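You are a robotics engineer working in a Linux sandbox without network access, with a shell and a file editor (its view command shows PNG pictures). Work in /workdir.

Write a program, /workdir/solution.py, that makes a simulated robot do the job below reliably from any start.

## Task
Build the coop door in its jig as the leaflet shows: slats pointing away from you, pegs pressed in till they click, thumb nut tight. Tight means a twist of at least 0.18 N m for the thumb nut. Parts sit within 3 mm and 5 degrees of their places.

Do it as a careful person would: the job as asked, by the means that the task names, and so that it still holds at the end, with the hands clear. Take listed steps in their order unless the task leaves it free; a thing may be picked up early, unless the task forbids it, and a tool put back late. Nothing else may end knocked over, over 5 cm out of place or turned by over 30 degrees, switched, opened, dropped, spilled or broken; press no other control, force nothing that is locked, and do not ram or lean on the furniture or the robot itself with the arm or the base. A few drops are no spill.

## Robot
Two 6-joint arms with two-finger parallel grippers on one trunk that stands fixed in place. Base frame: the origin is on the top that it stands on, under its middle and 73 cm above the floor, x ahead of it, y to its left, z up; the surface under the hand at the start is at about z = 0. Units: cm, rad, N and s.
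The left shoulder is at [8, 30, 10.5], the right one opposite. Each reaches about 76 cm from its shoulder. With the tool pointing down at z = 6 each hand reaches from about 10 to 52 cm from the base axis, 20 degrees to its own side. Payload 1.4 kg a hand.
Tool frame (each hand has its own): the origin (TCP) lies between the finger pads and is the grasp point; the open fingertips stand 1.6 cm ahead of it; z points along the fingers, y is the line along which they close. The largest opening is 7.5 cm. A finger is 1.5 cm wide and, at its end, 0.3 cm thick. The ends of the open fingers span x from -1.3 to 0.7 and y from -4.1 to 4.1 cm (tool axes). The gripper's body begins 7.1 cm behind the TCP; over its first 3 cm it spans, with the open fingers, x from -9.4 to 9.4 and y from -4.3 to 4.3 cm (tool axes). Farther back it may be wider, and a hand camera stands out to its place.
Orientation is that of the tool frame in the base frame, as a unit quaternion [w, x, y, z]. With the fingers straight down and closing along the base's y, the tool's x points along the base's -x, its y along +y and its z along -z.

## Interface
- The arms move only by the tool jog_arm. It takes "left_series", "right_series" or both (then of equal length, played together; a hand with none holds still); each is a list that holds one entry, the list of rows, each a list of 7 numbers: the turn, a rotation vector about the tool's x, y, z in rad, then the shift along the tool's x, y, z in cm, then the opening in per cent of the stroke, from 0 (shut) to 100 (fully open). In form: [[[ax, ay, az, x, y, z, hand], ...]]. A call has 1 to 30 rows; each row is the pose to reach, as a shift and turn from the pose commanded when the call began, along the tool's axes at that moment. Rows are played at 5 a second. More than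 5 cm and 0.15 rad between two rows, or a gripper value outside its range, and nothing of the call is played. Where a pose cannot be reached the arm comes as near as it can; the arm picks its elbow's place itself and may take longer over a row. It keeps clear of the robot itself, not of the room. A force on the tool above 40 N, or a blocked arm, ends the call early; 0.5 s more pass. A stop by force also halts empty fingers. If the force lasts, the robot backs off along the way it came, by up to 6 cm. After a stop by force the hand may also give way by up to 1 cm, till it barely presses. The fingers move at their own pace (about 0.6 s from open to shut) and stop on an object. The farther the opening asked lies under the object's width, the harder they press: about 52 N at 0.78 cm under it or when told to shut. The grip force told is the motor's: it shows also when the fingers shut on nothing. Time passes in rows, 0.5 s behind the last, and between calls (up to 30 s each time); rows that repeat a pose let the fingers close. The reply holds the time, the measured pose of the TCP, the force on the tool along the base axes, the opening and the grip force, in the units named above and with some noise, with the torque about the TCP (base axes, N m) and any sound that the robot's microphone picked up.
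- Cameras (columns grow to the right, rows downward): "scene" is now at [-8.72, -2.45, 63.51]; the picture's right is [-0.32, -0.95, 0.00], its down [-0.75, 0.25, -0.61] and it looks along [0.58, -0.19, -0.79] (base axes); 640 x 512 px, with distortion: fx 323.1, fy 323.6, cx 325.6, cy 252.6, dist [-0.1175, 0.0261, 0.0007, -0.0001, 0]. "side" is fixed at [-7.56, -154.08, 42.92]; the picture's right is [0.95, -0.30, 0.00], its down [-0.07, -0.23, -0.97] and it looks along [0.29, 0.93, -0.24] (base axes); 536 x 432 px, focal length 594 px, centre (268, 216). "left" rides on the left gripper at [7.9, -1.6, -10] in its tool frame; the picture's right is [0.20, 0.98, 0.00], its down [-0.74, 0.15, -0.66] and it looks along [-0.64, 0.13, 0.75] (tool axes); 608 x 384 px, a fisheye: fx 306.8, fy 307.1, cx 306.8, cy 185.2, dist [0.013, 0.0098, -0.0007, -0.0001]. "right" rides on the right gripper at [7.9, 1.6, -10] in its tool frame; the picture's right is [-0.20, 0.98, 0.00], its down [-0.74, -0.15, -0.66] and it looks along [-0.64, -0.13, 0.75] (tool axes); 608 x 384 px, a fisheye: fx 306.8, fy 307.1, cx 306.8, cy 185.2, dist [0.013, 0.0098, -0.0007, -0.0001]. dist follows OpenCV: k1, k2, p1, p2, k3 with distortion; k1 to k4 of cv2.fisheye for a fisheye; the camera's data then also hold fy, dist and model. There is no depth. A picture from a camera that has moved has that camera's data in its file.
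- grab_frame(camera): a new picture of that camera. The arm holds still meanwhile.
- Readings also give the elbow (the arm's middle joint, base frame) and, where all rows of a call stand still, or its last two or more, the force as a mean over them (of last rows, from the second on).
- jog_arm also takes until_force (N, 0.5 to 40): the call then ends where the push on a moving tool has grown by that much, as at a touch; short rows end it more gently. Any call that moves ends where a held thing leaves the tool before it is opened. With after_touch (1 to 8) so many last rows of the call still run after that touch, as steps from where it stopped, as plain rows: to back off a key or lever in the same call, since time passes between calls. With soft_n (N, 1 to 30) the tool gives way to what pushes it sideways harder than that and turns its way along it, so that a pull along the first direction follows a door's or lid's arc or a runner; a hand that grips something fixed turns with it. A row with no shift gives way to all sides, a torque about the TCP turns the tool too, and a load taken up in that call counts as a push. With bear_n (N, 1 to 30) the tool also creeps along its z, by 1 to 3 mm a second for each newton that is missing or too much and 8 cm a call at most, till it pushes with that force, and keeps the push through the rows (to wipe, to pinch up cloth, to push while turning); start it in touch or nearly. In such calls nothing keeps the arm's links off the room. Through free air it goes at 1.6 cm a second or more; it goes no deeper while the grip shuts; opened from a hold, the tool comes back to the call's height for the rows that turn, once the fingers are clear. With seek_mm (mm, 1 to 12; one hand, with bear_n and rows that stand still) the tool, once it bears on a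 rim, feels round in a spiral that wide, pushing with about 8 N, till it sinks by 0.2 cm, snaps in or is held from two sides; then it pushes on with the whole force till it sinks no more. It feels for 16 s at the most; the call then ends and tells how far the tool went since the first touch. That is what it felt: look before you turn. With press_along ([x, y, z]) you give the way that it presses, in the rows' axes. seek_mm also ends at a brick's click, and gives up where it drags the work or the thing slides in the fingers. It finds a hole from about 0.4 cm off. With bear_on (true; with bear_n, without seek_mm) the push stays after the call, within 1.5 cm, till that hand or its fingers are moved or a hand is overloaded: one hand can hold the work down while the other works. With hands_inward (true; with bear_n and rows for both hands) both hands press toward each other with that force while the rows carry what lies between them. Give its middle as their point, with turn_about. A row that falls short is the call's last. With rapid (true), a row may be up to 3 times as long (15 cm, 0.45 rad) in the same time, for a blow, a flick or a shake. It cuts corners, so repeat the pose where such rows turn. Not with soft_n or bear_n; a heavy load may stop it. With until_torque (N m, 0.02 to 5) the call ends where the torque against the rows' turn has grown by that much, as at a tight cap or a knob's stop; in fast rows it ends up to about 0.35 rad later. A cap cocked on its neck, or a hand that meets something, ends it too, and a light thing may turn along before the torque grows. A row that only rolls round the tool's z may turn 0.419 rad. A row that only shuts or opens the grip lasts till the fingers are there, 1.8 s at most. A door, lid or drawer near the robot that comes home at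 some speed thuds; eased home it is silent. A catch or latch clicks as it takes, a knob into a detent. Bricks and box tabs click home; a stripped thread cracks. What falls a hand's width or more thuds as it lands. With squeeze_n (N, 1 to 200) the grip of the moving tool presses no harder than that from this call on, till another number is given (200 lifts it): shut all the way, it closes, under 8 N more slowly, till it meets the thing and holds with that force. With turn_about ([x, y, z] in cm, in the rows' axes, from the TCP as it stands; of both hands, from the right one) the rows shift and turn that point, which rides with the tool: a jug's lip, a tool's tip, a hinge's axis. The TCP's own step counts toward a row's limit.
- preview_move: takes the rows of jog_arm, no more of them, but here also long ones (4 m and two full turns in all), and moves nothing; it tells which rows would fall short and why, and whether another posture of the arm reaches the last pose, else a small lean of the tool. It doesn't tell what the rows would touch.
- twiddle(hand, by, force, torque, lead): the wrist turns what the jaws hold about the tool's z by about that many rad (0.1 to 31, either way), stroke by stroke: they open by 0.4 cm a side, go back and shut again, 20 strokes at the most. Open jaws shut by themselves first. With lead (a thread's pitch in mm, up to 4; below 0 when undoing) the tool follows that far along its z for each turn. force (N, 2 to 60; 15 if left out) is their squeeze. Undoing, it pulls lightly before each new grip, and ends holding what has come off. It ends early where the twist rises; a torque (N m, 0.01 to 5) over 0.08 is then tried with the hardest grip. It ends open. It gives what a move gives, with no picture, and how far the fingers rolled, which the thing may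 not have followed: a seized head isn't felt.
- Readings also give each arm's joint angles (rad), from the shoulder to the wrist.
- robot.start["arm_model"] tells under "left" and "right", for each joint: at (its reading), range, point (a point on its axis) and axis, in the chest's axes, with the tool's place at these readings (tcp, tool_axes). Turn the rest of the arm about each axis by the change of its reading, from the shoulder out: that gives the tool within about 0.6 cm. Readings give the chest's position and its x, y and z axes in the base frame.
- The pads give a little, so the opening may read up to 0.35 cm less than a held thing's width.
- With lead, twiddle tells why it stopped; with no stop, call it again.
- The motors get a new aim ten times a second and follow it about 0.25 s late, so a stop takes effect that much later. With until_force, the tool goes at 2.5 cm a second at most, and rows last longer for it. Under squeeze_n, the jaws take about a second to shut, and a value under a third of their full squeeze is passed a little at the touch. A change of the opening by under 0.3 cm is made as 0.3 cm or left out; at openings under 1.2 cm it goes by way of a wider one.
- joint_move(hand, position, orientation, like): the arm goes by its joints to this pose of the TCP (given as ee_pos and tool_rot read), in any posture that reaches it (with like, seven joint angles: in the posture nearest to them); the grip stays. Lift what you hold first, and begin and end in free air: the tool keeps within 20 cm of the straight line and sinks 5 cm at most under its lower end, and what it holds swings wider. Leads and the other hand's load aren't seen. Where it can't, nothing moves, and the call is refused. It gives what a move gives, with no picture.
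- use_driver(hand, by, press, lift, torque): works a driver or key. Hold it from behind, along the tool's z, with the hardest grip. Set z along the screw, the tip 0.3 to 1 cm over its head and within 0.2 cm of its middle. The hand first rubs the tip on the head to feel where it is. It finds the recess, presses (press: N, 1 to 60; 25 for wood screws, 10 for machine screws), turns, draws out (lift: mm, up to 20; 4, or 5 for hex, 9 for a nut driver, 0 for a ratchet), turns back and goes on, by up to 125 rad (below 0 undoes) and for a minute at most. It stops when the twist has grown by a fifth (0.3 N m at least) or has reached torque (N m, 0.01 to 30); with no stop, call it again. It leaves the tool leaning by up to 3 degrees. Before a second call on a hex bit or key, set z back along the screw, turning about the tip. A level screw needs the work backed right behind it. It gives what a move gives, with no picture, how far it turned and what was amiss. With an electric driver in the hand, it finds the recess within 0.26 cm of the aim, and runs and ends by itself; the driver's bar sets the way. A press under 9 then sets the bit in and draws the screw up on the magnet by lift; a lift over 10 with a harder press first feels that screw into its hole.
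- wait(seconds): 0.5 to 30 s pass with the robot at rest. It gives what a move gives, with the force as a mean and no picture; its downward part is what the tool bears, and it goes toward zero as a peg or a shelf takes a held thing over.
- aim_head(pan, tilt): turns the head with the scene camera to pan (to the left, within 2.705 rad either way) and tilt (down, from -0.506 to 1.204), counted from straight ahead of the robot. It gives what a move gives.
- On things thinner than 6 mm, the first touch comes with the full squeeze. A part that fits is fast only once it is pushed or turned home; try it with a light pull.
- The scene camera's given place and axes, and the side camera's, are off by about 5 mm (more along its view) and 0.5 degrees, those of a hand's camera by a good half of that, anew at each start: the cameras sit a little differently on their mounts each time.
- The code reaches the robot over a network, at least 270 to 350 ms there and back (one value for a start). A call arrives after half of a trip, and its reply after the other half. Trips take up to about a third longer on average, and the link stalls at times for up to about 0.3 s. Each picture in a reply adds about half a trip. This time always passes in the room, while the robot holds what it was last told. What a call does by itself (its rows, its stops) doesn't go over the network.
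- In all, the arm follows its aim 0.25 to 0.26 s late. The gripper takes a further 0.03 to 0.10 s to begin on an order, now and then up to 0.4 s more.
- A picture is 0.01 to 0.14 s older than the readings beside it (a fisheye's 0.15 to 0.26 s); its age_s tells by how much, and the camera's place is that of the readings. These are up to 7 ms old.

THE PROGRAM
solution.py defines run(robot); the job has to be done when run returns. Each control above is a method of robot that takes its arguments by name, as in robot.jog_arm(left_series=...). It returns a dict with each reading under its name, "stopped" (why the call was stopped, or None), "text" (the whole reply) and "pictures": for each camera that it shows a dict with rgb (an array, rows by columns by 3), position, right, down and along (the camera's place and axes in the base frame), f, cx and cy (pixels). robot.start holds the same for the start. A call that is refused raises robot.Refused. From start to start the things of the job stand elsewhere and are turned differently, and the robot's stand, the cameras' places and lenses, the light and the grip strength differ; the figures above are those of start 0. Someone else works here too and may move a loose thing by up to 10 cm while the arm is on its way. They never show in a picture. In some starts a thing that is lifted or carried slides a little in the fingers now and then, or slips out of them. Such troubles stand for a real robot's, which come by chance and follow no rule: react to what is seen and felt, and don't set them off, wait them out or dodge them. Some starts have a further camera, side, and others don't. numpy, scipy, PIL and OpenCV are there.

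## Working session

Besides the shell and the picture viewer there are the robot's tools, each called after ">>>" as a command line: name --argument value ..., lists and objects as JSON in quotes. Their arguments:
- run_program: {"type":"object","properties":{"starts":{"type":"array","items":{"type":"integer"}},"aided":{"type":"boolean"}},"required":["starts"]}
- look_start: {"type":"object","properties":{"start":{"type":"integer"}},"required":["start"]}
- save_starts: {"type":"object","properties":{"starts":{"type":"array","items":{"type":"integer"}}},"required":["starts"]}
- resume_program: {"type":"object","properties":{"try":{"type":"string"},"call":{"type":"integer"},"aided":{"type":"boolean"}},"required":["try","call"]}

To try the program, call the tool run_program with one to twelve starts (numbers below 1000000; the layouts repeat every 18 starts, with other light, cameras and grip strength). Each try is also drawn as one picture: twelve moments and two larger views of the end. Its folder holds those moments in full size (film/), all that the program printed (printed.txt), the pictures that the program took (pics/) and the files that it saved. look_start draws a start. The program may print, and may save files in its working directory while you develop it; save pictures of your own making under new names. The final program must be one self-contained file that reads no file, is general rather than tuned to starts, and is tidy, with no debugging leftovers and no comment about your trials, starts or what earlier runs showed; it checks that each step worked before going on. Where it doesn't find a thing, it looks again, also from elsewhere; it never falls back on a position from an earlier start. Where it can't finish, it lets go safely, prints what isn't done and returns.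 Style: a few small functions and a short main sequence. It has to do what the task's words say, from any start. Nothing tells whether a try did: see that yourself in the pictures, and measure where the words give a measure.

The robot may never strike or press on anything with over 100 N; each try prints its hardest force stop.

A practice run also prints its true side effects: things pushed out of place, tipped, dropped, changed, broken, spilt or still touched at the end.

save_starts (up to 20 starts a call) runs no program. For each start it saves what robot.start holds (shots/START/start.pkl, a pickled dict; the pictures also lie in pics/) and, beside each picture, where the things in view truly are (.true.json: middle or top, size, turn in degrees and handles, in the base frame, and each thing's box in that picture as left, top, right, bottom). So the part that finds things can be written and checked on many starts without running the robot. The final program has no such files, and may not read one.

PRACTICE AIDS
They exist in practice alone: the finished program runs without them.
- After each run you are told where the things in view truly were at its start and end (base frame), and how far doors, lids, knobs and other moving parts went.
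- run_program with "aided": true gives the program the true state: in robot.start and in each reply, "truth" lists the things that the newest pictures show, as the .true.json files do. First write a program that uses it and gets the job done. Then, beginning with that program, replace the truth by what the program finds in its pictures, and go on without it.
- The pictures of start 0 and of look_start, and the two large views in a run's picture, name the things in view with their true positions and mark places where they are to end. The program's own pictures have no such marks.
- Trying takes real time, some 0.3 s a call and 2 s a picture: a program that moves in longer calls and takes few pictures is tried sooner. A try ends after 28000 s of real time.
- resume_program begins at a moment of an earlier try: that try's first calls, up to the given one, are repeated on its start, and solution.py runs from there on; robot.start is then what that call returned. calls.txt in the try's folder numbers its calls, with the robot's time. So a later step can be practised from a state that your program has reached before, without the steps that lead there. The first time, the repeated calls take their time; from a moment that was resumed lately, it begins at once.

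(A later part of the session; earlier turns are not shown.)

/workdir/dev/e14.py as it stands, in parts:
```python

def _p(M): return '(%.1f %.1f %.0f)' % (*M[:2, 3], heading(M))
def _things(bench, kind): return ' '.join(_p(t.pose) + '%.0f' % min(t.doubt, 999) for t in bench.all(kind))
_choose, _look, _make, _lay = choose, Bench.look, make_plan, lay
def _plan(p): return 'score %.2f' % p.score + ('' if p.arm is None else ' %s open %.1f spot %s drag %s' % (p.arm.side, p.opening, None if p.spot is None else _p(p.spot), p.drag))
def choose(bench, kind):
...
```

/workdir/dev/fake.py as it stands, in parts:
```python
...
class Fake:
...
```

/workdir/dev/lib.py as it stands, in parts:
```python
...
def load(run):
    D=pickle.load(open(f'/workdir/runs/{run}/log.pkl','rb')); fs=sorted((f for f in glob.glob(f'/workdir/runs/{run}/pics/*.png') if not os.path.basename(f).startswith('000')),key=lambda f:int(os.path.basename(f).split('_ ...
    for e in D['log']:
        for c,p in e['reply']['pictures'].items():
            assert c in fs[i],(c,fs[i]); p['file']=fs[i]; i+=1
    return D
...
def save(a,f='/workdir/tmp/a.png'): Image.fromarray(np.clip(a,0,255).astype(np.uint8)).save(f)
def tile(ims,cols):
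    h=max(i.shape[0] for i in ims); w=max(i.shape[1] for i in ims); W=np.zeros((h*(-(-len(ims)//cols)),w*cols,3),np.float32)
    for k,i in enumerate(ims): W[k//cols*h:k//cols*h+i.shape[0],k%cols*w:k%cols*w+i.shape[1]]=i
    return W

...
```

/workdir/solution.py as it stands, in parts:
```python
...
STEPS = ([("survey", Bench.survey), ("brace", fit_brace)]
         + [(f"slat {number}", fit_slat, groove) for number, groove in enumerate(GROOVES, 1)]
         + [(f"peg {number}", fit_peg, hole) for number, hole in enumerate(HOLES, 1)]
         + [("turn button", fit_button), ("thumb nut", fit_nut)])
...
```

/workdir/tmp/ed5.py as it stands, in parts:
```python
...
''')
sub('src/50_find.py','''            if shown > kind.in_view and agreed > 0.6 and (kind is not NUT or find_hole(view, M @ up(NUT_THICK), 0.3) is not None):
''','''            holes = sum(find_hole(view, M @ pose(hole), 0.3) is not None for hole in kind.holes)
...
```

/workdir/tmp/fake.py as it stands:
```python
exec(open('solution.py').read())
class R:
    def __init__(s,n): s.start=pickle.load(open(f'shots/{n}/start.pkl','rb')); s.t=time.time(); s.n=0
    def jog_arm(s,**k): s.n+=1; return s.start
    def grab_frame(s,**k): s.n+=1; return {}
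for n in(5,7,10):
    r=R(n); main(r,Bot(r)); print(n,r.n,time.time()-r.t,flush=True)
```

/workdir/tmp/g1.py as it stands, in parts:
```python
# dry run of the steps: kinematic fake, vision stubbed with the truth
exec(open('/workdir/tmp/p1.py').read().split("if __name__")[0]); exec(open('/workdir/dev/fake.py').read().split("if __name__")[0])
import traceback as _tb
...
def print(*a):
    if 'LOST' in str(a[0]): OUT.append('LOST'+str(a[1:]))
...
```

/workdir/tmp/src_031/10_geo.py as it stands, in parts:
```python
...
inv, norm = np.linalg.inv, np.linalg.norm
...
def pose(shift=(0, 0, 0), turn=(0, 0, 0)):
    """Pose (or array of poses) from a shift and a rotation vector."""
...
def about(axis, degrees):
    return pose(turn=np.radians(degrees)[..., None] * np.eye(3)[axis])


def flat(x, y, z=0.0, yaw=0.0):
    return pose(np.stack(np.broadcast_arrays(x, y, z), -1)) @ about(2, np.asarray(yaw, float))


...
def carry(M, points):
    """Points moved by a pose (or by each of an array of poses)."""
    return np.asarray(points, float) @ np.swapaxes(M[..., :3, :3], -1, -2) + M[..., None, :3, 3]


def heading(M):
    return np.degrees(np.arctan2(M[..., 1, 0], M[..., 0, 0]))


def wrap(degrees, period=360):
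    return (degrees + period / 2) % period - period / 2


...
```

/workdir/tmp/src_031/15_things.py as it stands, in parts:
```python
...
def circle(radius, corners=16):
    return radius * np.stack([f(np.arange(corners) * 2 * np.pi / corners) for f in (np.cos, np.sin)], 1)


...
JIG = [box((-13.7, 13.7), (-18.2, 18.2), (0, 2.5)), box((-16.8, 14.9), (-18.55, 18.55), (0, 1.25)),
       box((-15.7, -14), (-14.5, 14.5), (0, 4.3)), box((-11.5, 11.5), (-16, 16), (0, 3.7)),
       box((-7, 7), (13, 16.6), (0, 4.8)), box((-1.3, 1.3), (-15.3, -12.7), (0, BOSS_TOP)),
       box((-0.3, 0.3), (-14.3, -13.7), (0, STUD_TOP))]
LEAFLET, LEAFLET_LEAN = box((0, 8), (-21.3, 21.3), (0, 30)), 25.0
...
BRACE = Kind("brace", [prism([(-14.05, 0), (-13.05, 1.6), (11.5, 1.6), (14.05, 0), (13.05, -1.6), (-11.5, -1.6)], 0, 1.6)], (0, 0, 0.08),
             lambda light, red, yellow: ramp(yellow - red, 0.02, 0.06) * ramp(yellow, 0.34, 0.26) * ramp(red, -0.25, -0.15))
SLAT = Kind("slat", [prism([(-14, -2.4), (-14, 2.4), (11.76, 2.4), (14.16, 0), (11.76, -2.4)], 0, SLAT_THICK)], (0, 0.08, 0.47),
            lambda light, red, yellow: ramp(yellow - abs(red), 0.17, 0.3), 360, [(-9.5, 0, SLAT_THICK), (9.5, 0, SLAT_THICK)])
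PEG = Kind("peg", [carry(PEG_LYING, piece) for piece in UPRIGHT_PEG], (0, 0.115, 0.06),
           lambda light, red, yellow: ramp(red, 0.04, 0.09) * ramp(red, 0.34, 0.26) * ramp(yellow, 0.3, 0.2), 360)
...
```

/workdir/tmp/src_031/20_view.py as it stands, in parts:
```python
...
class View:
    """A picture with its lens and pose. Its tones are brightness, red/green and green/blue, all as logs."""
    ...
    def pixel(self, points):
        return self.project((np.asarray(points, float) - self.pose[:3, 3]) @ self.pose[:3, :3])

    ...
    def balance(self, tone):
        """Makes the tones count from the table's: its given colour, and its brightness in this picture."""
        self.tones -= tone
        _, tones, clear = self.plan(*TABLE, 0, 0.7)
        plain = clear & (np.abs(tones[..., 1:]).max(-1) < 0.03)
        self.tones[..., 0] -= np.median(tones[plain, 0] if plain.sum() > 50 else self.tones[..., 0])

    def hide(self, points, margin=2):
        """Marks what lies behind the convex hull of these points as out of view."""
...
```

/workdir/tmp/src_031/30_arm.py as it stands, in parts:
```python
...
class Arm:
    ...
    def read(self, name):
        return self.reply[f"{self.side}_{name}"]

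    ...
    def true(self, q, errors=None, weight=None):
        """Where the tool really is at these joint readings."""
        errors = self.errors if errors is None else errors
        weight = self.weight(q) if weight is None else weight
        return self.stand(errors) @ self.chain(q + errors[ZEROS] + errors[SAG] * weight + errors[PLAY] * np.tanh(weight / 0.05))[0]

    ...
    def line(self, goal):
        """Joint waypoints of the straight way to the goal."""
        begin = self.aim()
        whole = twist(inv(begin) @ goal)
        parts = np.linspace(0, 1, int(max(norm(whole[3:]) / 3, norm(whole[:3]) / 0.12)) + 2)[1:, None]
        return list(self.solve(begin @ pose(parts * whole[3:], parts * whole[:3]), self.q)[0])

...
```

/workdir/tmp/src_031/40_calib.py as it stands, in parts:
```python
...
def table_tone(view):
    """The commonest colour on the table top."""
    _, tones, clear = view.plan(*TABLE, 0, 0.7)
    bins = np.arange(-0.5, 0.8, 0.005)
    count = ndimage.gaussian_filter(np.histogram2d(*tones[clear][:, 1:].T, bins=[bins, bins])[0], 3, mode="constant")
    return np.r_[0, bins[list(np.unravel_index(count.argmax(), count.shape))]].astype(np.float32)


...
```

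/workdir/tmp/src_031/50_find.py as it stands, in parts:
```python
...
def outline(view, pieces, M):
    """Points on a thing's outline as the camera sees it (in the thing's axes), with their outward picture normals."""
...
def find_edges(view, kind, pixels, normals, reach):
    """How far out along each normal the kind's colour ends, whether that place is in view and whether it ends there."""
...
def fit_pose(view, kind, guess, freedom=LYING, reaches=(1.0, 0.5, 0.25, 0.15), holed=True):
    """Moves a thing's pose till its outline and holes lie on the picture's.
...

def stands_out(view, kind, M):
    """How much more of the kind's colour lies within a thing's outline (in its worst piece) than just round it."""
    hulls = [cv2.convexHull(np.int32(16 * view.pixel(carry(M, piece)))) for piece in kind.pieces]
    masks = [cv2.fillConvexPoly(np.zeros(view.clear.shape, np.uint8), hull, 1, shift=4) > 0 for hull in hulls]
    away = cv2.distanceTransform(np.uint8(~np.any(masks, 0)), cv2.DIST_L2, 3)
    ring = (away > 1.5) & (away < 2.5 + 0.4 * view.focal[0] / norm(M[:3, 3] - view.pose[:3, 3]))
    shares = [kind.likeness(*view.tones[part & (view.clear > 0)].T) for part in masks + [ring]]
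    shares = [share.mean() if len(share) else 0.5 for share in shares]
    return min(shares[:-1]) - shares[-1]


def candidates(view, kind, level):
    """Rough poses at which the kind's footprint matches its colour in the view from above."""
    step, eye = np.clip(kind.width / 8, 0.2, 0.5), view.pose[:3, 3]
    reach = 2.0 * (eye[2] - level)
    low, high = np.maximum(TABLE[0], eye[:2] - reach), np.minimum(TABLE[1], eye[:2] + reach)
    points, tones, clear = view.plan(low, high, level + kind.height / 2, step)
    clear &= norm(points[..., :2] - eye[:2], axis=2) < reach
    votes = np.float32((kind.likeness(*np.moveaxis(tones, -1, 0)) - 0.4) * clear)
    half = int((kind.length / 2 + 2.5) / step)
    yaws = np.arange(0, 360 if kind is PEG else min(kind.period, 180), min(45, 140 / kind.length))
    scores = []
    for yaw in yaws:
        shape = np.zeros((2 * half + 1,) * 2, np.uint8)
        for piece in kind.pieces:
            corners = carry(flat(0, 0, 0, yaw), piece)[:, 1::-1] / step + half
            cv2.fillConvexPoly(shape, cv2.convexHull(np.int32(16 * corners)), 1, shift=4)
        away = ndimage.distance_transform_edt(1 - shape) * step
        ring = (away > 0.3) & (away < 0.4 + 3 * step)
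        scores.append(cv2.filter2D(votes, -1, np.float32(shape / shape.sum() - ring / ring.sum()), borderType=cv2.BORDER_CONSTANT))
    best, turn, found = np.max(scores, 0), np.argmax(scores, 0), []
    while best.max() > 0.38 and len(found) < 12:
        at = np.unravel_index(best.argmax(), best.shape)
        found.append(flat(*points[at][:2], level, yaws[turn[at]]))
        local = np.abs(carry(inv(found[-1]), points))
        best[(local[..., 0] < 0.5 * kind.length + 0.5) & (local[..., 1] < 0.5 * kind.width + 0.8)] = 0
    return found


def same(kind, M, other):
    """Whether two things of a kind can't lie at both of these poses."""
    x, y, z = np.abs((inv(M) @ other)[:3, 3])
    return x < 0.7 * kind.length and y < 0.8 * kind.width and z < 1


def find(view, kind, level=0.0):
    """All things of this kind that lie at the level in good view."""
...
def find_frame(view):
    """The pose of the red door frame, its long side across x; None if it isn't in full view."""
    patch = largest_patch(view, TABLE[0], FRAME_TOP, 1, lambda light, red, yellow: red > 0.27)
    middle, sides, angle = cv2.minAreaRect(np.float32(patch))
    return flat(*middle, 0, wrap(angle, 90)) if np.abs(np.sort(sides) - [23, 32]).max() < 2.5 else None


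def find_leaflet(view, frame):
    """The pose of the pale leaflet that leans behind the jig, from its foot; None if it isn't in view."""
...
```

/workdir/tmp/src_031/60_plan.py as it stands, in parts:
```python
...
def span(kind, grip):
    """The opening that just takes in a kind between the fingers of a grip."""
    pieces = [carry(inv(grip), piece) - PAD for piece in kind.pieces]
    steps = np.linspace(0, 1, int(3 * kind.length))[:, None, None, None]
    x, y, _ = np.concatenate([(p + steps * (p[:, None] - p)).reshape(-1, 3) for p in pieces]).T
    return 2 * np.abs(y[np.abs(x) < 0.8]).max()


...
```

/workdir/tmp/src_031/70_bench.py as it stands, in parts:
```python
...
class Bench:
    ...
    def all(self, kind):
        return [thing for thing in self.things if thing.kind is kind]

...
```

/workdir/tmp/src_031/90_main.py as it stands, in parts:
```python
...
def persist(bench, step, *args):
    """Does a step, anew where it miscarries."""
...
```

```bash
cd /workdir && cat dev/fake.py | head -50; head -c 1500 tmp/p1.py; python3 -c "
import pickle; S=pickle.load(open('shots/114/start.pkl','rb')); print(S.keys())"
```

```text
"""kinematic stand-in: checks rows, returns the start's pictures"""
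import sys,pickle,time,numpy as np
from scipy.spatial.transform import Rotation as Rot
class Fake:
    class Refused(Exception): pass
    def __init__(s,n,S):
        s.start=pickle.load(open(f'/workdir/shots/{n}/start.pkl','rb')); s.S=S; s.state=dict(s.start); s.M={}; s.X={}; s.rows=0
        for h in('left','right'):
            a=S['Arm'](s,h); s.M[h]=a.reading(); s.X[h]=a.mount
    def jog_arm(s,**k):
        for h in s.M:
            if h+'_series' in k:
                r=np.array(k[h+'_series'][0]); assert len(r)<=30; s.rows+=len(r)
                P=s.S['pose'](np.r_[[[0,0,0]],r[:,3:6]],np.r_[[[0,0,0]],r[:,:3]]); d=s.S['twist'](np.linalg.inv(P[:-1])@P[1:])
                assert np.linalg.norm(d[:,3:],axis=1).max()<5 and np.linalg.norm(d[:,:3],axis=1).max()<.15,d
                s.M[h]=s.M[h]@P[-1]; s.state=dict(s.state); s.state[h+'_ee_pos']=s.M[h][:3,3]; s.state[h+'_tool_rot']=np.roll(Rot.from_matrix(s.M[h][:3,:3]).as_quat(),1)
        s.state['stopped']=None; s.state['pictures']={}
        return s.state
    def grab_frame(s,camera):
        p=dict(s.start['pictures'][camera])
        if camera in s.M:
            C=s.M[camera]@s.X[camera]; p.update(position=C[:3,3],right=C[:3,0],down=C[:3,1],along=C[:3,2])
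        return dict(pictures={camera:p},text='',stopped=None)
if __name__=='__main__':
    import os; S={}; exec(open('/workdir/solution.py').read(),S); os.chdir('/workdir/tmp')
    for n in sys.argv[1:]:
        r=Fake(int(n),S); t=time.time(); S['run'](r); print(n,'rows',r.rows,'time',time.time()-t)
exec(open('/workdir/dev/lib.py').read()); DEV={}
exec(open('/workdir/dev/x_common.py').read())
import json
def alltruth(n):
    T=[]
    for c in('scene','side','left','right'):
        f=f'shots/{n}/pics/000_{c}.true.json'
        if os.path.exists(f):
            for t in json.load(open(f))['things']:
                if not any(t['name']==u['name'] and t['centre']==u['centre'] for u in T): T.append(t)
    return T
if __name__=='__main__':
  for n in map(int,sys.argv[1:]):
    st=pickle.load(open(f'shots/{n}/start.pkl','rb')); R,L=Arm(Still(st),'right'),Arm(Still(st),'left'); T=alltruth(n); t0=time.time(); out=[]
    for kind in (BRACE,SLAT,PEG,BUTTON,NUT):
        todo=tposes(T,kind)
        while todo:
            def solids(M): return tsolids(T,M)
            sc=[best_grip(R,kind,M,solids(M))[1] for M in todo]; i=int(np.argmax(sc)); 
            if sc[i]>0.2: out.append('%s d%.1f'%(kind.name[:2],sc[i]))
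            else:
                if kind is SLAT: i=int(np.argmin([M[1,3] for M in todo]))
                else: i=int(np.argmin([norm(M[:2,3]-R.base[:2]) for M in todo]))
                M=todo[i]; a,G,spot,s=plan_relay([R,L] if kind is SLAT else [R],kind,M,solids(M))
                out.append('%s R%.1f'%(kind.name[:2],s)+('' if s>0.05 else '[%.0f %.0f %.0f]'%(*M[:2,3],heading(M))))
            M=todo.pop(i); T=[t for t in T if norm(np.array(t['centre'][:2])-M[:2,3])>.01]
    print(n,'%.0fs'%(time.time()-t0),' | '.join(out),flush=True)
dict_keys(['stopped', 'text', 't', 'left_ee_pos', 'left_tool_rot', 'left_wrist_force', 'left_ft_torque', 'left_gripper_width', 'left_grasp_force', 'left_joint angles', 'left_elbow', 'right_ee_pos', 'right_tool_rot', 'right_wrist_force', 'right_ft_torque', 'right_gripper_width', 'right_grasp_force', 'right_joint angles', 'right_elbow', 'chest position', 'chest axes', 'head pan, tilt', 'pictures', 'arm_model'])
```

```bash
cd /workdir && export OMP_NUM_THREADS=1 && cat > dev/replay.py <<'E'
# replays a try's pictures through the program; the arms are a kinematic stand-in
exec(open('/workdir/dev/lib.py').read()); exec(open('/workdir/dev/fake.py').read().split("if __name__")[0])
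import traceback as _tb
class Replay(Fake):
    def __init__(s,n,run,last):
        Fake.__init__(s,n,globals()); s.w=0; s.last=last; s.log=[]; s.truth=[]
        s.files=sorted((f for f in glob.glob(f'/workdir/runs/{run}/pics/*.png') if not os.path.basename(f).startswith('000')),key=lambda f:int(os.path.basename(f).split('_')[0]))
    def jog_arm(s,**k):
        r=Fake.jog_arm(s,**k); r['heard']=''
        for h in s.M:
            if h+'_series' in k: r[h+'_gripper_width']=max(k[h+'_series'][0][-1][6]*.075,s.w)
        return r
    def aim_head(s,**k): pass
    def grab_frame(s,camera):
        f=s.files.pop(0); s.file=os.path.basename(f)[:-4]
        if int(s.file.split('_')[0])>s.last or camera not in f: raise KeyboardInterrupt(f+' '+camera)
        p=json.load(open(f[:-3]+'json')); p['rgb']=np.array(Image.open(f).convert('RGB'))
        if camera in s.M:
            d=norm((s.M[camera]@s.X[camera])[:3,3]-p['position'])
            if d>0.7: print('   !! out of step',s.file,'%.1f'%d)
        return dict(pictures={camera:p},text='',stopped=None)
_take=take
def take(bench,arm,kind,M,grip,opening): bench.robot.w=span(kind,grip)-.1; return _take(bench,arm,kind,M,grip,opening)
def _p(M): return '(%.1f %.1f %.0f)' % (*M[:2, 3], heading(M))
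def _things(bench, kind): return ' '.join(_p(t.pose) + '%.0f' % min(t.doubt, 999) for t in bench.all(kind))
def _plan(p): return 'score %.2f' % p.score + ('' if p.arm is None else ' %s open %.1f spot %s drag %s' % (p.arm.side, p.opening, None if p.spot is None else _p(p.spot), p.drag))
_choose,_notice,_pick=choose,Bench.notice,pick
def choose(bench, kind):
    t, p = _choose(bench, kind); print('   choose', _things(bench, kind), '->', t and _p(t.pose), _plan(p)); return t, p
def notice(bench,view,kinds):
    s=_notice(bench,view,kinds); bench.views[bench.robot.file]=view
    if SLAT in kinds: print('   notice',bench.robot.file,[_p(t.pose) for t in s if t.kind is SLAT],'|',_things(bench,SLAT))
    return s
Bench.notice=notice; Bench.views={}
def pick(bench, thing, plan): print('   pick', _plan(plan)); return _pick(bench, thing, plan)
if __name__=='__main__':
    r=Replay(int(sys.argv[1]),sys.argv[2],int(sys.argv[3])); b=Bench(r)
    try:
        for st in STEPS: print('STEP',st[0]); persist(b,*st[1:])
    except KeyboardInterrupt as e: print('end',e)
    pickle.dump(dict(views={k:{a:c for a,c in v.__dict__.items()} for k,v in b.views.items()},frame=b.frame,fixed=b.fixed,errors=[a.errors for a in b.arms],tone=[a.tone for a in b.arms]),open('/workdir/tmp/replay.pkl','wb'))
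E
time python3 dev/replay.py 114 035_start114 262 2>&1 | grep -v glide
```

```text
STEP survey
   notice 005_scene ['(29.7 12.2 -177)', '(43.4 19.8 2)', '(30.9 30.6 -11)'] | (29.7 12.2 -177)96 (43.4 19.8 2)108 (30.9 30.6 -11)123
   calib left 56 6 6 [0.23 0.4 ] [0.01 0.01 0.4  1.46 0.35 0.48] [ 0.08 -0.44 -0.49]
   notice 036_left ['(43.5 19.7 2)', '(29.6 11.9 -177)'] | (30.9 30.6 -11)123 (43.5 19.7 2)36 (29.6 11.9 -177)35
   notice 036_left ['(29.6 12.0 -177)', '(43.5 19.9 2)'] | (30.9 30.6 -11)123 (29.6 12.0 -177)33 (43.5 19.9 2)45
   notice 036_left ['(30.9 30.9 -12)', '(43.4 19.8 2)', '(37.8 12.4 3)'] | (30.9 30.9 -12)28 (43.4 19.8 2)40 (37.8 12.4 3)130
   notice 036_left [] | (30.9 30.9 -12)28 (43.4 19.8 2)40 (37.8 12.4 3)130
   notice 036_left [] | (30.9 30.9 -12)28 (43.4 19.8 2)40 (37.8 12.4 3)130
   notice 036_left ['(29.6 12.0 -177)', '(43.5 19.8 2)'] | (30.9 30.9 -12)28 (29.6 12.0 -177)35 (43.5 19.8 2)51
   notice 036_left ['(43.5 19.8 2)'] | (30.9 30.9 -12)28 (29.6 12.0 -177)35 (43.5 19.8 2)29
   notice 036_left ['(30.8 31.0 -12)'] | (29.6 12.0 -177)35 (43.5 19.8 2)29 (30.8 31.0 -12)34
   notice 036_left ['(43.5 19.8 2)'] | (29.6 12.0 -177)35 (30.8 31.0 -12)34 (43.5 19.8 2)28
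   notice 036_left ['(43.5 19.8 2)'] | (29.6 12.0 -177)35 (30.8 31.0 -12)34 (43.5 19.8 2)28
   calib right 130 8 8 [0.32 0.68] [-0.06  0.35 -0.66  1.29 -0.3   1.16] [-1.    0.92 -0.37]
STEP brace
   choose (52.3 -46.9 8)53 -> (52.3 -46.9 8) score 1.00 right open 5.5 spot None drag False
   notice 120_right [] | (29.6 12.0 -177)35 (30.8 31.0 -12)34 (43.5 19.8 2)28
   pick score 1.00 right open 5.5 spot None drag False
   take brace [ 52.18 -47.07   0.  ] 8 off [ 0. -0. -0.] width 3.1
   hold brace shown 0.44 agreed 0.98 [-0.    0.06  0.08 -0.07  0.03  0.17]
   inspect brace ['0.92', '0.65'] [ 0.    0.   -0.1   0.1   0.03  0.  ]
STEP slat 1
   choose (29.6 12.0 -177)35 (30.8 31.0 -12)34 (43.5 19.8 2)28 -> (29.6 12.0 -177) score 0.95 left open 7.1 spot (17.1 11.5 60) drag False
   notice 147_left ['(43.5 19.8 2)', '(29.7 12.0 -177)'] | (30.8 31.0 -12)34 (43.5 19.8 2)29 (29.7 12.0 -177)38
   pick score 0.93 left open 7.1 spot (17.1 11.5 60) drag False
   take slat [29.69 11.96  0.  ] -177 off [ 0.  0. -0.] width 4.7
   hold slat shown 0.42 agreed 1.00 [-0.   -0.12 -0.06  0.18 -0.02  0.03]
   choose (30.8 31.0 -12)34 (43.5 19.8 2)29 (17.1 11.5 60)999 -> (17.1 11.5 60) score 1.00 right open 7.1 spot None drag False
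   notice 163_right ['(43.1 21.4 2)'] | (30.8 31.0 -12)34 (43.1 21.4 2)43
   choose (30.8 31.0 -12)34 (43.1 21.4 2)43 -> (43.1 21.4 2) score 0.83 left open 7.5 spot (27.5 7.2 0) drag False
   notice 168_left ['(30.9 30.9 -12)', '(43.5 19.7 2)'] | (30.9 30.9 -12)30 (43.5 19.7 2)25
   pick score 0.93 left open 7.5 spot (27.5 7.2 0) drag False
   take slat [43.48 19.74  0.  ] 2 off [ 0.  0. -0.] width 4.7
   hold slat shown 0.43 agreed 1.00 [ 0.    0.11  0.   -0.11  0.01  0.02]
   choose (30.9 30.9 -12)30 (27.5 7.2 0)999 -> (27.5 7.2 0) score 1.00 right open 7.1 spot None drag False
   notice 185_right ['(36.7 4.0 -5)'] | (30.9 30.9 -12)30 (36.7 4.0 -5)77
   pick score 0.37 right open 6.1 spot None drag False
   take slat [36.7   4.02  0.  ] -5 off [ 0. -0. -0.] width 4.700000000000001
   !! out of step 192_right 20.8
   hold slat shown 0.63 agreed 0.00 [ 0. -0.  0.  0. -0. -0.]
   LOST ['                                                                        ~~~~~^^^^^^^^^^^^^^^^^^^^', '  File "/workdir/src/75_carry.py", line 64, in pick']
   choose (30.9 30.9 -12)30 (36.7 4.0 -5)77 -> (36.7 4.0 -5) score 0.37 right open 6.1 spot None drag False
   !! out of step 199_right 24.9
   notice 199_right [] | (30.9 30.9 -12)30 (36.7 4.0 -5)999
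   !! out of step 207_right 13.4
   notice 207_right [] | (30.9 30.9 -12)30 (36.7 4.0 -5)999
   !! out of step 210_right 10.8
   notice 210_right ['(28.9 5.6 -2)'] | (30.9 30.9 -12)30 (28.9 5.6 -2)113
   pick score 1.00 right open 7.1 spot None drag False
   take slat [28.94  5.59  0.  ] -2 off [ 0. -0. -0.] width 4.7
   !! out of step 216_right 16.3
   hold slat shown 0.60 agreed 0.00 [-0.  0.  0.  0.  0.  0.]
   !! out of step 218_right 20.9
   hold slat shown 0.66 agreed 0.08 [-0.   -1.02  0.35  0.02 -0.13  0.04]
   !! out of step 222_right 37.3
   inspect slat ['0.00'] [0. 0. 0. 0. 0. 0.]
end /workdir/runs/035_start114/pics/227_left.png right
real	0m43.855s
user	0m43.214s
sys	0m0.500s
```

```bash
cd /workdir && export OMP_NUM_THREADS=1 && cat > tmp/h1.py <<'E'
exec(open('/workdir/dev/lib.py').read()); exec(open('/workdir/dev/fake.py').read().split("if __name__")[0])
def scene(run,name):
    p=json.load(open(f'runs/{run}/pics/{name}.json')); p['rgb']=np.array(Image.open(f'runs/{run}/pics/{name}.png').convert('RGB'))
    v=View(p); v.balance(table_tone(v)); return v
def why(view,kind):
    for guess in candidates(view, kind, 0):
        for turn in np.arange(0.0, kind.period, 180):
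            M, shown, agreed = fit_pose(view, kind, guess @ about(2, turn))
            print(guess[:2,3],round(heading(guess)),'->',M[:2,3],round(heading(M)),'shown %.2f agreed %.2f out %.2f'%(shown,agreed,stands_out(view,kind,M)))
if __name__=='__main__':
    v=scene('035_start114','005_scene'); F=find_frame(v); print(F[:2,3],heading(F))
    why(v,SLAT)
    for part in JIG: v.hide(carry(F,part))
    print(); why(v,SLAT)
    im=v.rgb.copy(); im[v.clear==0]*=[.5,.5,1]
    save(tile([cv2.resize(im[170:400,130:360],None,fx=4,fy=4),cv2.resize(np.dstack([255*SLAT.likeness(*np.moveaxis(v.tones,-1,0))]*3)[170:400,130:360],None,fx=4,fy=4)],2))
E
python3 tmp/h1.py
```

```text
[ 35.62 -18.  ] 0.0
[29.5 31. ] 169 -> [29.55 30.93] 168 shown 1.00 agreed 0.65 out 0.83
[29.5 31. ] 169 -> [30.91 30.6 ] -11 shown 1.00 agreed 0.95 out 0.84
[36.5  3. ] 174 -> [36.99  3.04] 175 shown 1.00 agreed 0.40 out 0.85
[36.5  3. ] 174 -> [37.    3.04] -5 shown 1.00 agreed 0.70 out 0.87
[43. 20.] 0 -> [43.35 19.81] 2 shown 1.00 agreed 0.99 out 0.85
[43. 20.] 0 -> [41.83 19.78] -178 shown 1.00 agreed 0.65 out 0.83
[30.5 12.5] 5 -> [29.72 12.24] 3 shown 1.00 agreed 0.40 out 0.84
[30.5 12.5] 5 -> [29.72 12.24] -177 shown 1.00 agreed 0.97 out 0.87

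[29.5 31. ] 169 -> [29.55 30.93] 168 shown 1.00 agreed 0.65 out 0.83
[29.5 31. ] 169 -> [30.91 30.6 ] -11 shown 1.00 agreed 0.95 out 0.84
[43. 20.] 0 -> [43.35 19.81] 2 shown 1.00 agreed 0.99 out 0.85
[43. 20.] 0 -> [41.83 19.78] -178 shown 1.00 agreed 0.65 out 0.83
[30.5 12.5] 5 -> [29.72 12.24] 3 shown 1.00 agreed 0.40 out 0.84
[30.5 12.5] 5 -> [29.72 12.24] -177 shown 1.00 agreed 0.97 out 0.87
[36.5  3. ] 174 -> [36.98  3.07] 175 shown 0.62 agreed 0.50 out 0.85
[36.5  3. ] 174 -> [37.    3.06] -5 shown 0.60 agreed 0.55 out 0.88
```

View /workdir/tmp/a.png

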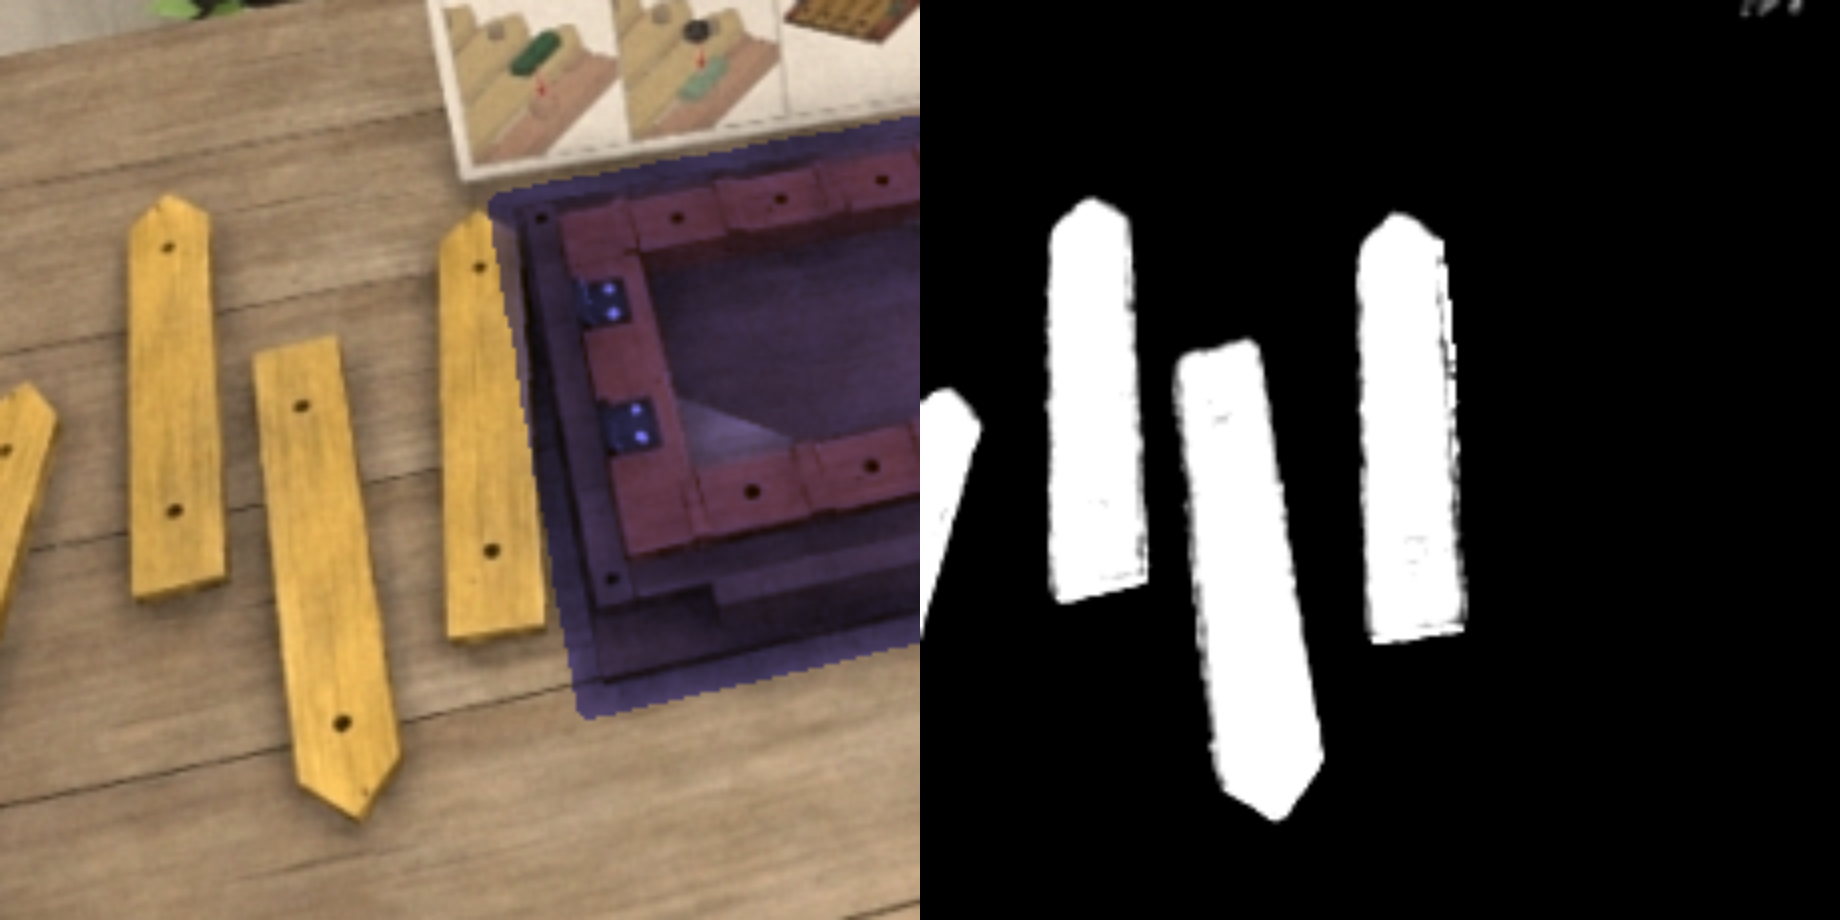

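```bash
cd /workdir && export OMP_NUM_THREADS=1 && cat > tmp/h2.py <<'E'
exec(open('/workdir/tmp/h1.py').read().split("if __name__")[0])
def layout_truth(n):
    n=108+n%18; T=[]
    for c in('scene','side','left','right'):
        f=f'shots/{n}/pics/000_{c}.true.json'
        if os.path.exists(f):
            for t in json.load(open(f))['things']:
                if not any(t['name']==u['name'] and t['centre']==u['centre'] for u in T): T.append(t)
    return T
items={}
for f in sorted(glob.glob('runs/0[1-3]*/pics/00[3-7]_scene.png')):
    run=f.split('/')[1]; n=int(run.split('start')[1]) if run.split('start')[1].isdigit() else None
    if n is not None and int(run[:3])>=18: items[n]=(run,os.path.basename(f)[:-4])
src=open('src/50_find.py').read()
old=candidates
exec(src.replace('360 if kind is PEG else min(kind.period, 180)','kind.period').replace('def candidates','def cand360').split('def same')[0].split('def stands_out')[1].join(['def stands_out','']))
if __name__=='__main__':
  part=int(sys.argv[1]); print(len(items))
  for n,(run,name) in sorted(items.items())[part::2]:
    T=layout_truth(n); out=[]
    for cands,low in ((old,0),(cand360,0),(cand360,3.4)):
        candidates=cands; v=scene(run,name); F=find_frame(v)
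        if F is None: out.append('noframe'); continue
        L=find_leaflet(v,F)
        for M,c in [(F,p) for p in JIG]+[(L,LEAFLET)]:
            if carry(M,c)[:,2].max()>low: v.hide(carry(M,c))
        s=''
        for kind in (SLAT,BRACE):
            got=find(v,kind); tr=[t for t in T if kind.name in t['name']]
            ok=[any(norm(g.pose[:2,3]-t['centre'][:2])<2.6 and (kind is BRACE or abs(wrap(heading(g.pose)-t['yaw']-90))<6) for t in tr) for g in got]
            s+=' %d/%d%s'%(sum(ok),len(tr),'' if all(ok) else ' FALSE'+str([(g.pose[:2,3].round(1),round(heading(g.pose))) for g,o in zip(got,ok) if not o]))
            if kind is SLAT: s+=' worst %.2f'%min((norm(g.pose[:3,3]-v.pose[:3,3])/g.doubt)**(1/3) for g in got)
        out.append(s)
    print(n,n%18,'F',(F[:2,3]-[37,-19]).round(1),'|'.join(out),flush=True)
E
(python3 tmp/h2.py 0 > tmp/h2_0.txt 2>&1 & python3 tmp/h2.py 1 > tmp/h2_1.txt 2>&1; wait); cat tmp/h2_?.txt | sort -n
```

```text
                                                                                             ^
                                                                                             ^
    exec(open('/workdir/dev/lib.py').read()); exec(open('/workdir/dev/fake.py').read().split("
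    exec(open('/workdir/dev/lib.py').read()); exec(open('/workdir/dev/fake.py').read().split("
    exec(open('/workdir/tmp/h1.py').read().split("if __name__")[0])
    exec(open('/workdir/tmp/h1.py').read().split("if __name__")[0])
    ~~~~^^^^^^^^^^^^^^^^^^^^^^^^^^^^^^^^^^^^^^^^^^^^^^^^^^^^^^^^^^^
    ~~~~^^^^^^^^^^^^^^^^^^^^^^^^^^^^^^^^^^^^^^^^^^^^^^^^^^^^^^^^^^^
  File "/workdir/tmp/h2.py", line 1, in <module>
  File "/workdir/tmp/h2.py", line 1, in <module>
  File "<string>", line 1
  File "<string>", line 1
SyntaxError: unterminated string literal (detected at line 1)
SyntaxError: unterminated string literal (detected at line 1)
Traceback (most recent call last):
Traceback (most recent call last):
```

```bash
cd /workdir && export OMP_NUM_THREADS=1 && sed -i "1s/.*/exec(open('\/workdir\/tmp\/h1.py').read().rsplit('if __name__',1)[0])/" tmp/h2.py && (python3 tmp/h2.py 0 > tmp/h2_0.txt 2>&1 & python3 tmp/h2.py 1 > tmp/h2_1.txt 2>&1; wait); cat tmp/h2_?.txt | sort -n
```

```text
1 1 F [-0.6 -0.1]  4/4 worst 0.93 1/1| 4/4 worst 0.93 1/1| 4/4 worst 0.93 0/1
2 2 F [0.9 0.4]  4/4 worst 0.94 1/1| 4/4 worst 0.94 1/1| 4/4 worst 0.94 1/1
5 5 F [0.4 0.2]  4/4 worst 0.87 0/1| 4/4 worst 0.87 0/1| 4/4 worst 0.86 0/1
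7 7 F [ 0.5 -0.1]  4/4 worst 0.93 0/1| 4/4 worst 0.93 0/1| 4/4 worst 0.93 0/1
9 9 F [-1.4  0.2]  4/4 worst 0.91 0/1| 4/4 worst 0.91 0/1| 4/4 worst 0.91 0/1
16 16 F [-0.6 -0. ]  4/4 worst 0.94 1/1| 4/4 worst 0.94 1/1| 4/4 worst 0.94 1/1
18 0 F [-0.6  1.8]  4/4 worst 0.93 0/1| 4/4 worst 0.93 0/1| 4/4 worst 0.93 0/1
20 2 F [0.9 0. ]  4/4 worst 0.94 1/1| 4/4 worst 0.94 1/1| 4/4 worst 0.94 1/1
21 3 F [-0.1  1.4]  4/4 worst 0.93 0/1| 4/4 worst 0.93 0/1| 4/4 worst 0.93 0/1
22 4 F [1.4 0.4]  4/4 worst 0.95 0/1| 4/4 worst 0.95 0/1| 4/4 worst 0.95 0/1
24 6 F [-0.6  0.3]  4/4 worst 0.94 1/1| 4/4 worst 0.94 1/1| 4/4 worst 0.89 1/1
25 7 F [0.5 1. ]  4/4 worst 0.94 1/1| 4/4 worst 0.94 1/1| 4/4 worst 0.94 1/1
26 8 F [-0.1  0.8]  4/4 worst 0.88 1/1| 4/4 worst 0.88 1/1| 4/4 worst 0.88 1/1
28 10 F [0.1 1.2]  4/4 worst 0.91 0/1| 4/4 worst 0.91 0/1| 4/4 worst 0.91 0/1
29 11 F [-0.9  0.8]  4/4 worst 0.90 0/1| 4/4 worst 0.90 0/1| 4/4 worst 0.90 0/1
32 14 F [ 0.6 -1. ]  4/4 worst 0.95 1/1| 4/4 worst 0.95 1/1| 4/4 worst 0.95 1/1
34 16 F [0.4 0.4]  4/4 worst 0.91 1/1| 4/4 worst 0.91 1/1| 4/4 worst 0.91 1/1
35 17 F [0.1 0.9]  4/4 worst 0.92 1/1| 4/4 worst 0.92 1/1| 4/4 worst 0.92 1/1
36 0 F [-0.9  0.8]  4/4 worst 0.91 0/1| 4/4 worst 0.91 0/1| 4/4 worst 0.91 0/1
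37 1 F [-1.   0.9]  4/4 worst 0.94 1/1| 4/4 worst 0.94 1/1| 4/4 worst 0.94 1/1
40 4 F [0.6 0.1]  4/4 worst 0.95 1/1| 4/4 worst 0.95 1/1| 4/4 worst 0.95 1/1
41 5 F [0.4 0.4]  4/4 worst 0.94 1/1| 4/4 worst 0.94 1/1| 4/4 worst 0.94 1/1
42 6 F [-0.2 -0.2]  4/4 worst 0.93 1/1| 4/4 worst 0.93 1/1| 4/4 worst 0.92 1/1
45 9 F [-0.5  0.4]  4/4 worst 0.93 0/1| 4/4 worst 0.93 0/1| 4/4 worst 0.93 0/1
46 10 F [0.1 0.9]  4/4 worst 0.92 0/1| 4/4 worst 0.92 0/1| 4/4 worst 0.92 0/1
48 12 F [-1.8  0.4]  4/4 worst 0.93 0/1| 4/4 worst 0.93 0/1| 4/4 worst 0.93 0/1
49 13 F [0.  0.2]  4/4 worst 0.94 1/1| 4/4 worst 0.94 1/1| 4/4 worst 0.94 1/1
51
51
51 15 F [-0.4  1.1]  4/4 worst 0.93 0/1| 4/4 worst 0.93 0/1| 4/4 worst 0.93 0/1
104 14 F [-0.4 -0.2]  4/4 worst 0.95 0/1| 4/4 worst 0.95 0/1| 4/4 worst 0.95 0/1
114 6 F [-1.4  0.9]  4/4 worst 0.80 1/1| 4/4 worst 0.80 1/1| 4/4 worst 0.80 1/1
129 3 F [-0.8  0.5]  4/4 worst 0.94 0/1| 4/4 worst 0.94 0/1| 4/4 worst 0.94 0/1
136 10 F [0.4 0.2]  4/4 worst 0.93 0/1| 4/4 worst 0.93 0/1| 4/4 worst 0.93 0/1
138 12 F [-0.1  0. ]  4/4 worst 0.95 0/1| 4/4 worst 0.95 0/1| 4/4 worst 0.95 0/1
139 13 F [-0.6  0.8]  4/4 worst 0.94 1/1| 4/4 worst 0.94 1/1| 4/4 worst 0.94 1/1
141 15 F [0.4 0.8]  4/4 worst 0.89 0/1| 4/4 worst 0.89 0/1| 4/4 worst 0.89 0/1
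142 16 F [-0.2  0.1]  4/4 worst 0.93 1/1| 4/4 worst 0.93 1/1| 4/4 worst 0.93 1/1
143 17 F [-0.2  0.2]  4/4 worst 0.90 1/1| 4/4 worst 0.90 1/1| 4/4 worst 0.89 1/1
144 0 F [0.4 0.2]  4/4 worst 0.95 0/1| 4/4 worst 0.95 0/1| 4/4 worst 0.95 0/1
145 1 F [ 0.  -0.2]  4/4 worst 0.95 0/1| 4/4 worst 0.95 0/1| 4/4 worst 0.95 0/1
200 2 F [1.  0.4]  4/4 worst 0.96 1/1| 4/4 worst 0.96 1/1| 4/4 worst 0.96 1/1
201 3 F [ 0. -1.]  4/4 worst 0.95 1/1| 4/4 worst 0.95 1/1| 4/4 worst 0.95 1/1
202 4 F [-0.3 -0.1]  4/4 worst 0.93 0/1| 4/4 worst 0.93 0/1| 4/4 worst 0.93 0/1
203 5 F [-0.2  0.4]  4/4 worst 0.93 0/1| 4/4 worst 0.93 0/1| 4/4 worst 0.92 0/1
204 6 F [-0.4  0.1]  4/4 worst 0.95 1/1| 4/4 worst 0.95 1/1| 4/4 worst 0.92 1/1
205 7 F [-0.4  0.1]  4/4 worst 0.94 0/1| 4/4 worst 0.94 0/1| 4/4 worst 0.94 0/1
206 8 F [-0.9 -0.4]  4/4 worst 0.87 1/1| 4/4 worst 0.87 1/1| 4/4 worst 0.87 1/1
207 9 F [-0.5  1.4]  4/4 worst 0.93 0/1| 4/4 worst 0.93 0/1| 4/4 worst 0.93 0/1
208 10 F [-1.1  0. ]  4/4 worst 0.92 0/1| 4/4 worst 0.92 0/1| 4/4 worst 0.92 0/1
209 11 F [0.6 0.6]  4/4 worst 0.92 0/1| 4/4 worst 0.92 0/1| 4/4 worst 0.92 0/1
210 12 F [ 0.4 -0.2]  4/4 worst 0.95 1/1| 4/4 worst 0.95 1/1| 4/4 worst 0.95 1/1
211 13 F [ 0.5 -0.6]  4/4 worst 0.94 1/1| 4/4 worst 0.94 1/1| 4/4 worst 0.94 1/1
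```

```bash
cd /workdir && export OMP_NUM_THREADS=1 && cat > tmp/h3.py <<'E'
exec(open('/workdir/tmp/h1.py').read().rsplit('if __name__',1)[0])
ims=[]
for run in ('035_start114','036_start114'):
  for hide in (0,1):
    v=scene(run,'005_scene'); F=find_frame(v)
    if hide:
        for part in JIG: v.hide(carry(F,part))
    M,sh,ag=fit_pose(v,SLAT,flat(37,3,0,-5)); print(M[:2,3],heading(M),sh,ag)
    p,n=outline(v,SLAT.pieces,M); px=v.pixel(carry(M,p)); s,shown,found=find_edges(v,SLAT,px,n,2)
    im=cv2.resize(v.rgb[205:345,225:285],None,fx=7,fy=7,interpolation=cv2.INTER_CUBIC)
    for a,b,sn,f,d in zip(px,n,shown,found,s):
        c=((a-[225,205]+.5)*7).astype(int); cv2.circle(im,tuple(c),2,(0,0,255) if not sn else (0,255,0) if f and abs(d)<1.1 else (255,0,255) if f else (255,0,0),-1)
        cv2.line(im,tuple(c),tuple((c+7*d*b).astype(int)),(255,255,255))
    ims.append(im)
save(tile(ims,4))
E
python3 tmp/h3.py
```

```text
[36.99  3.01] -4.954396162604023 1.0 0.7000000000000001
[37.    3.05] -4.843753778969918 0.6 0.55
[37.01  3.03] -4.9212393202172064 1.0 0.9181818181818182
[37.02  3.06] -4.877911464324769 0.6363636363636364 0.8833333333333333
```

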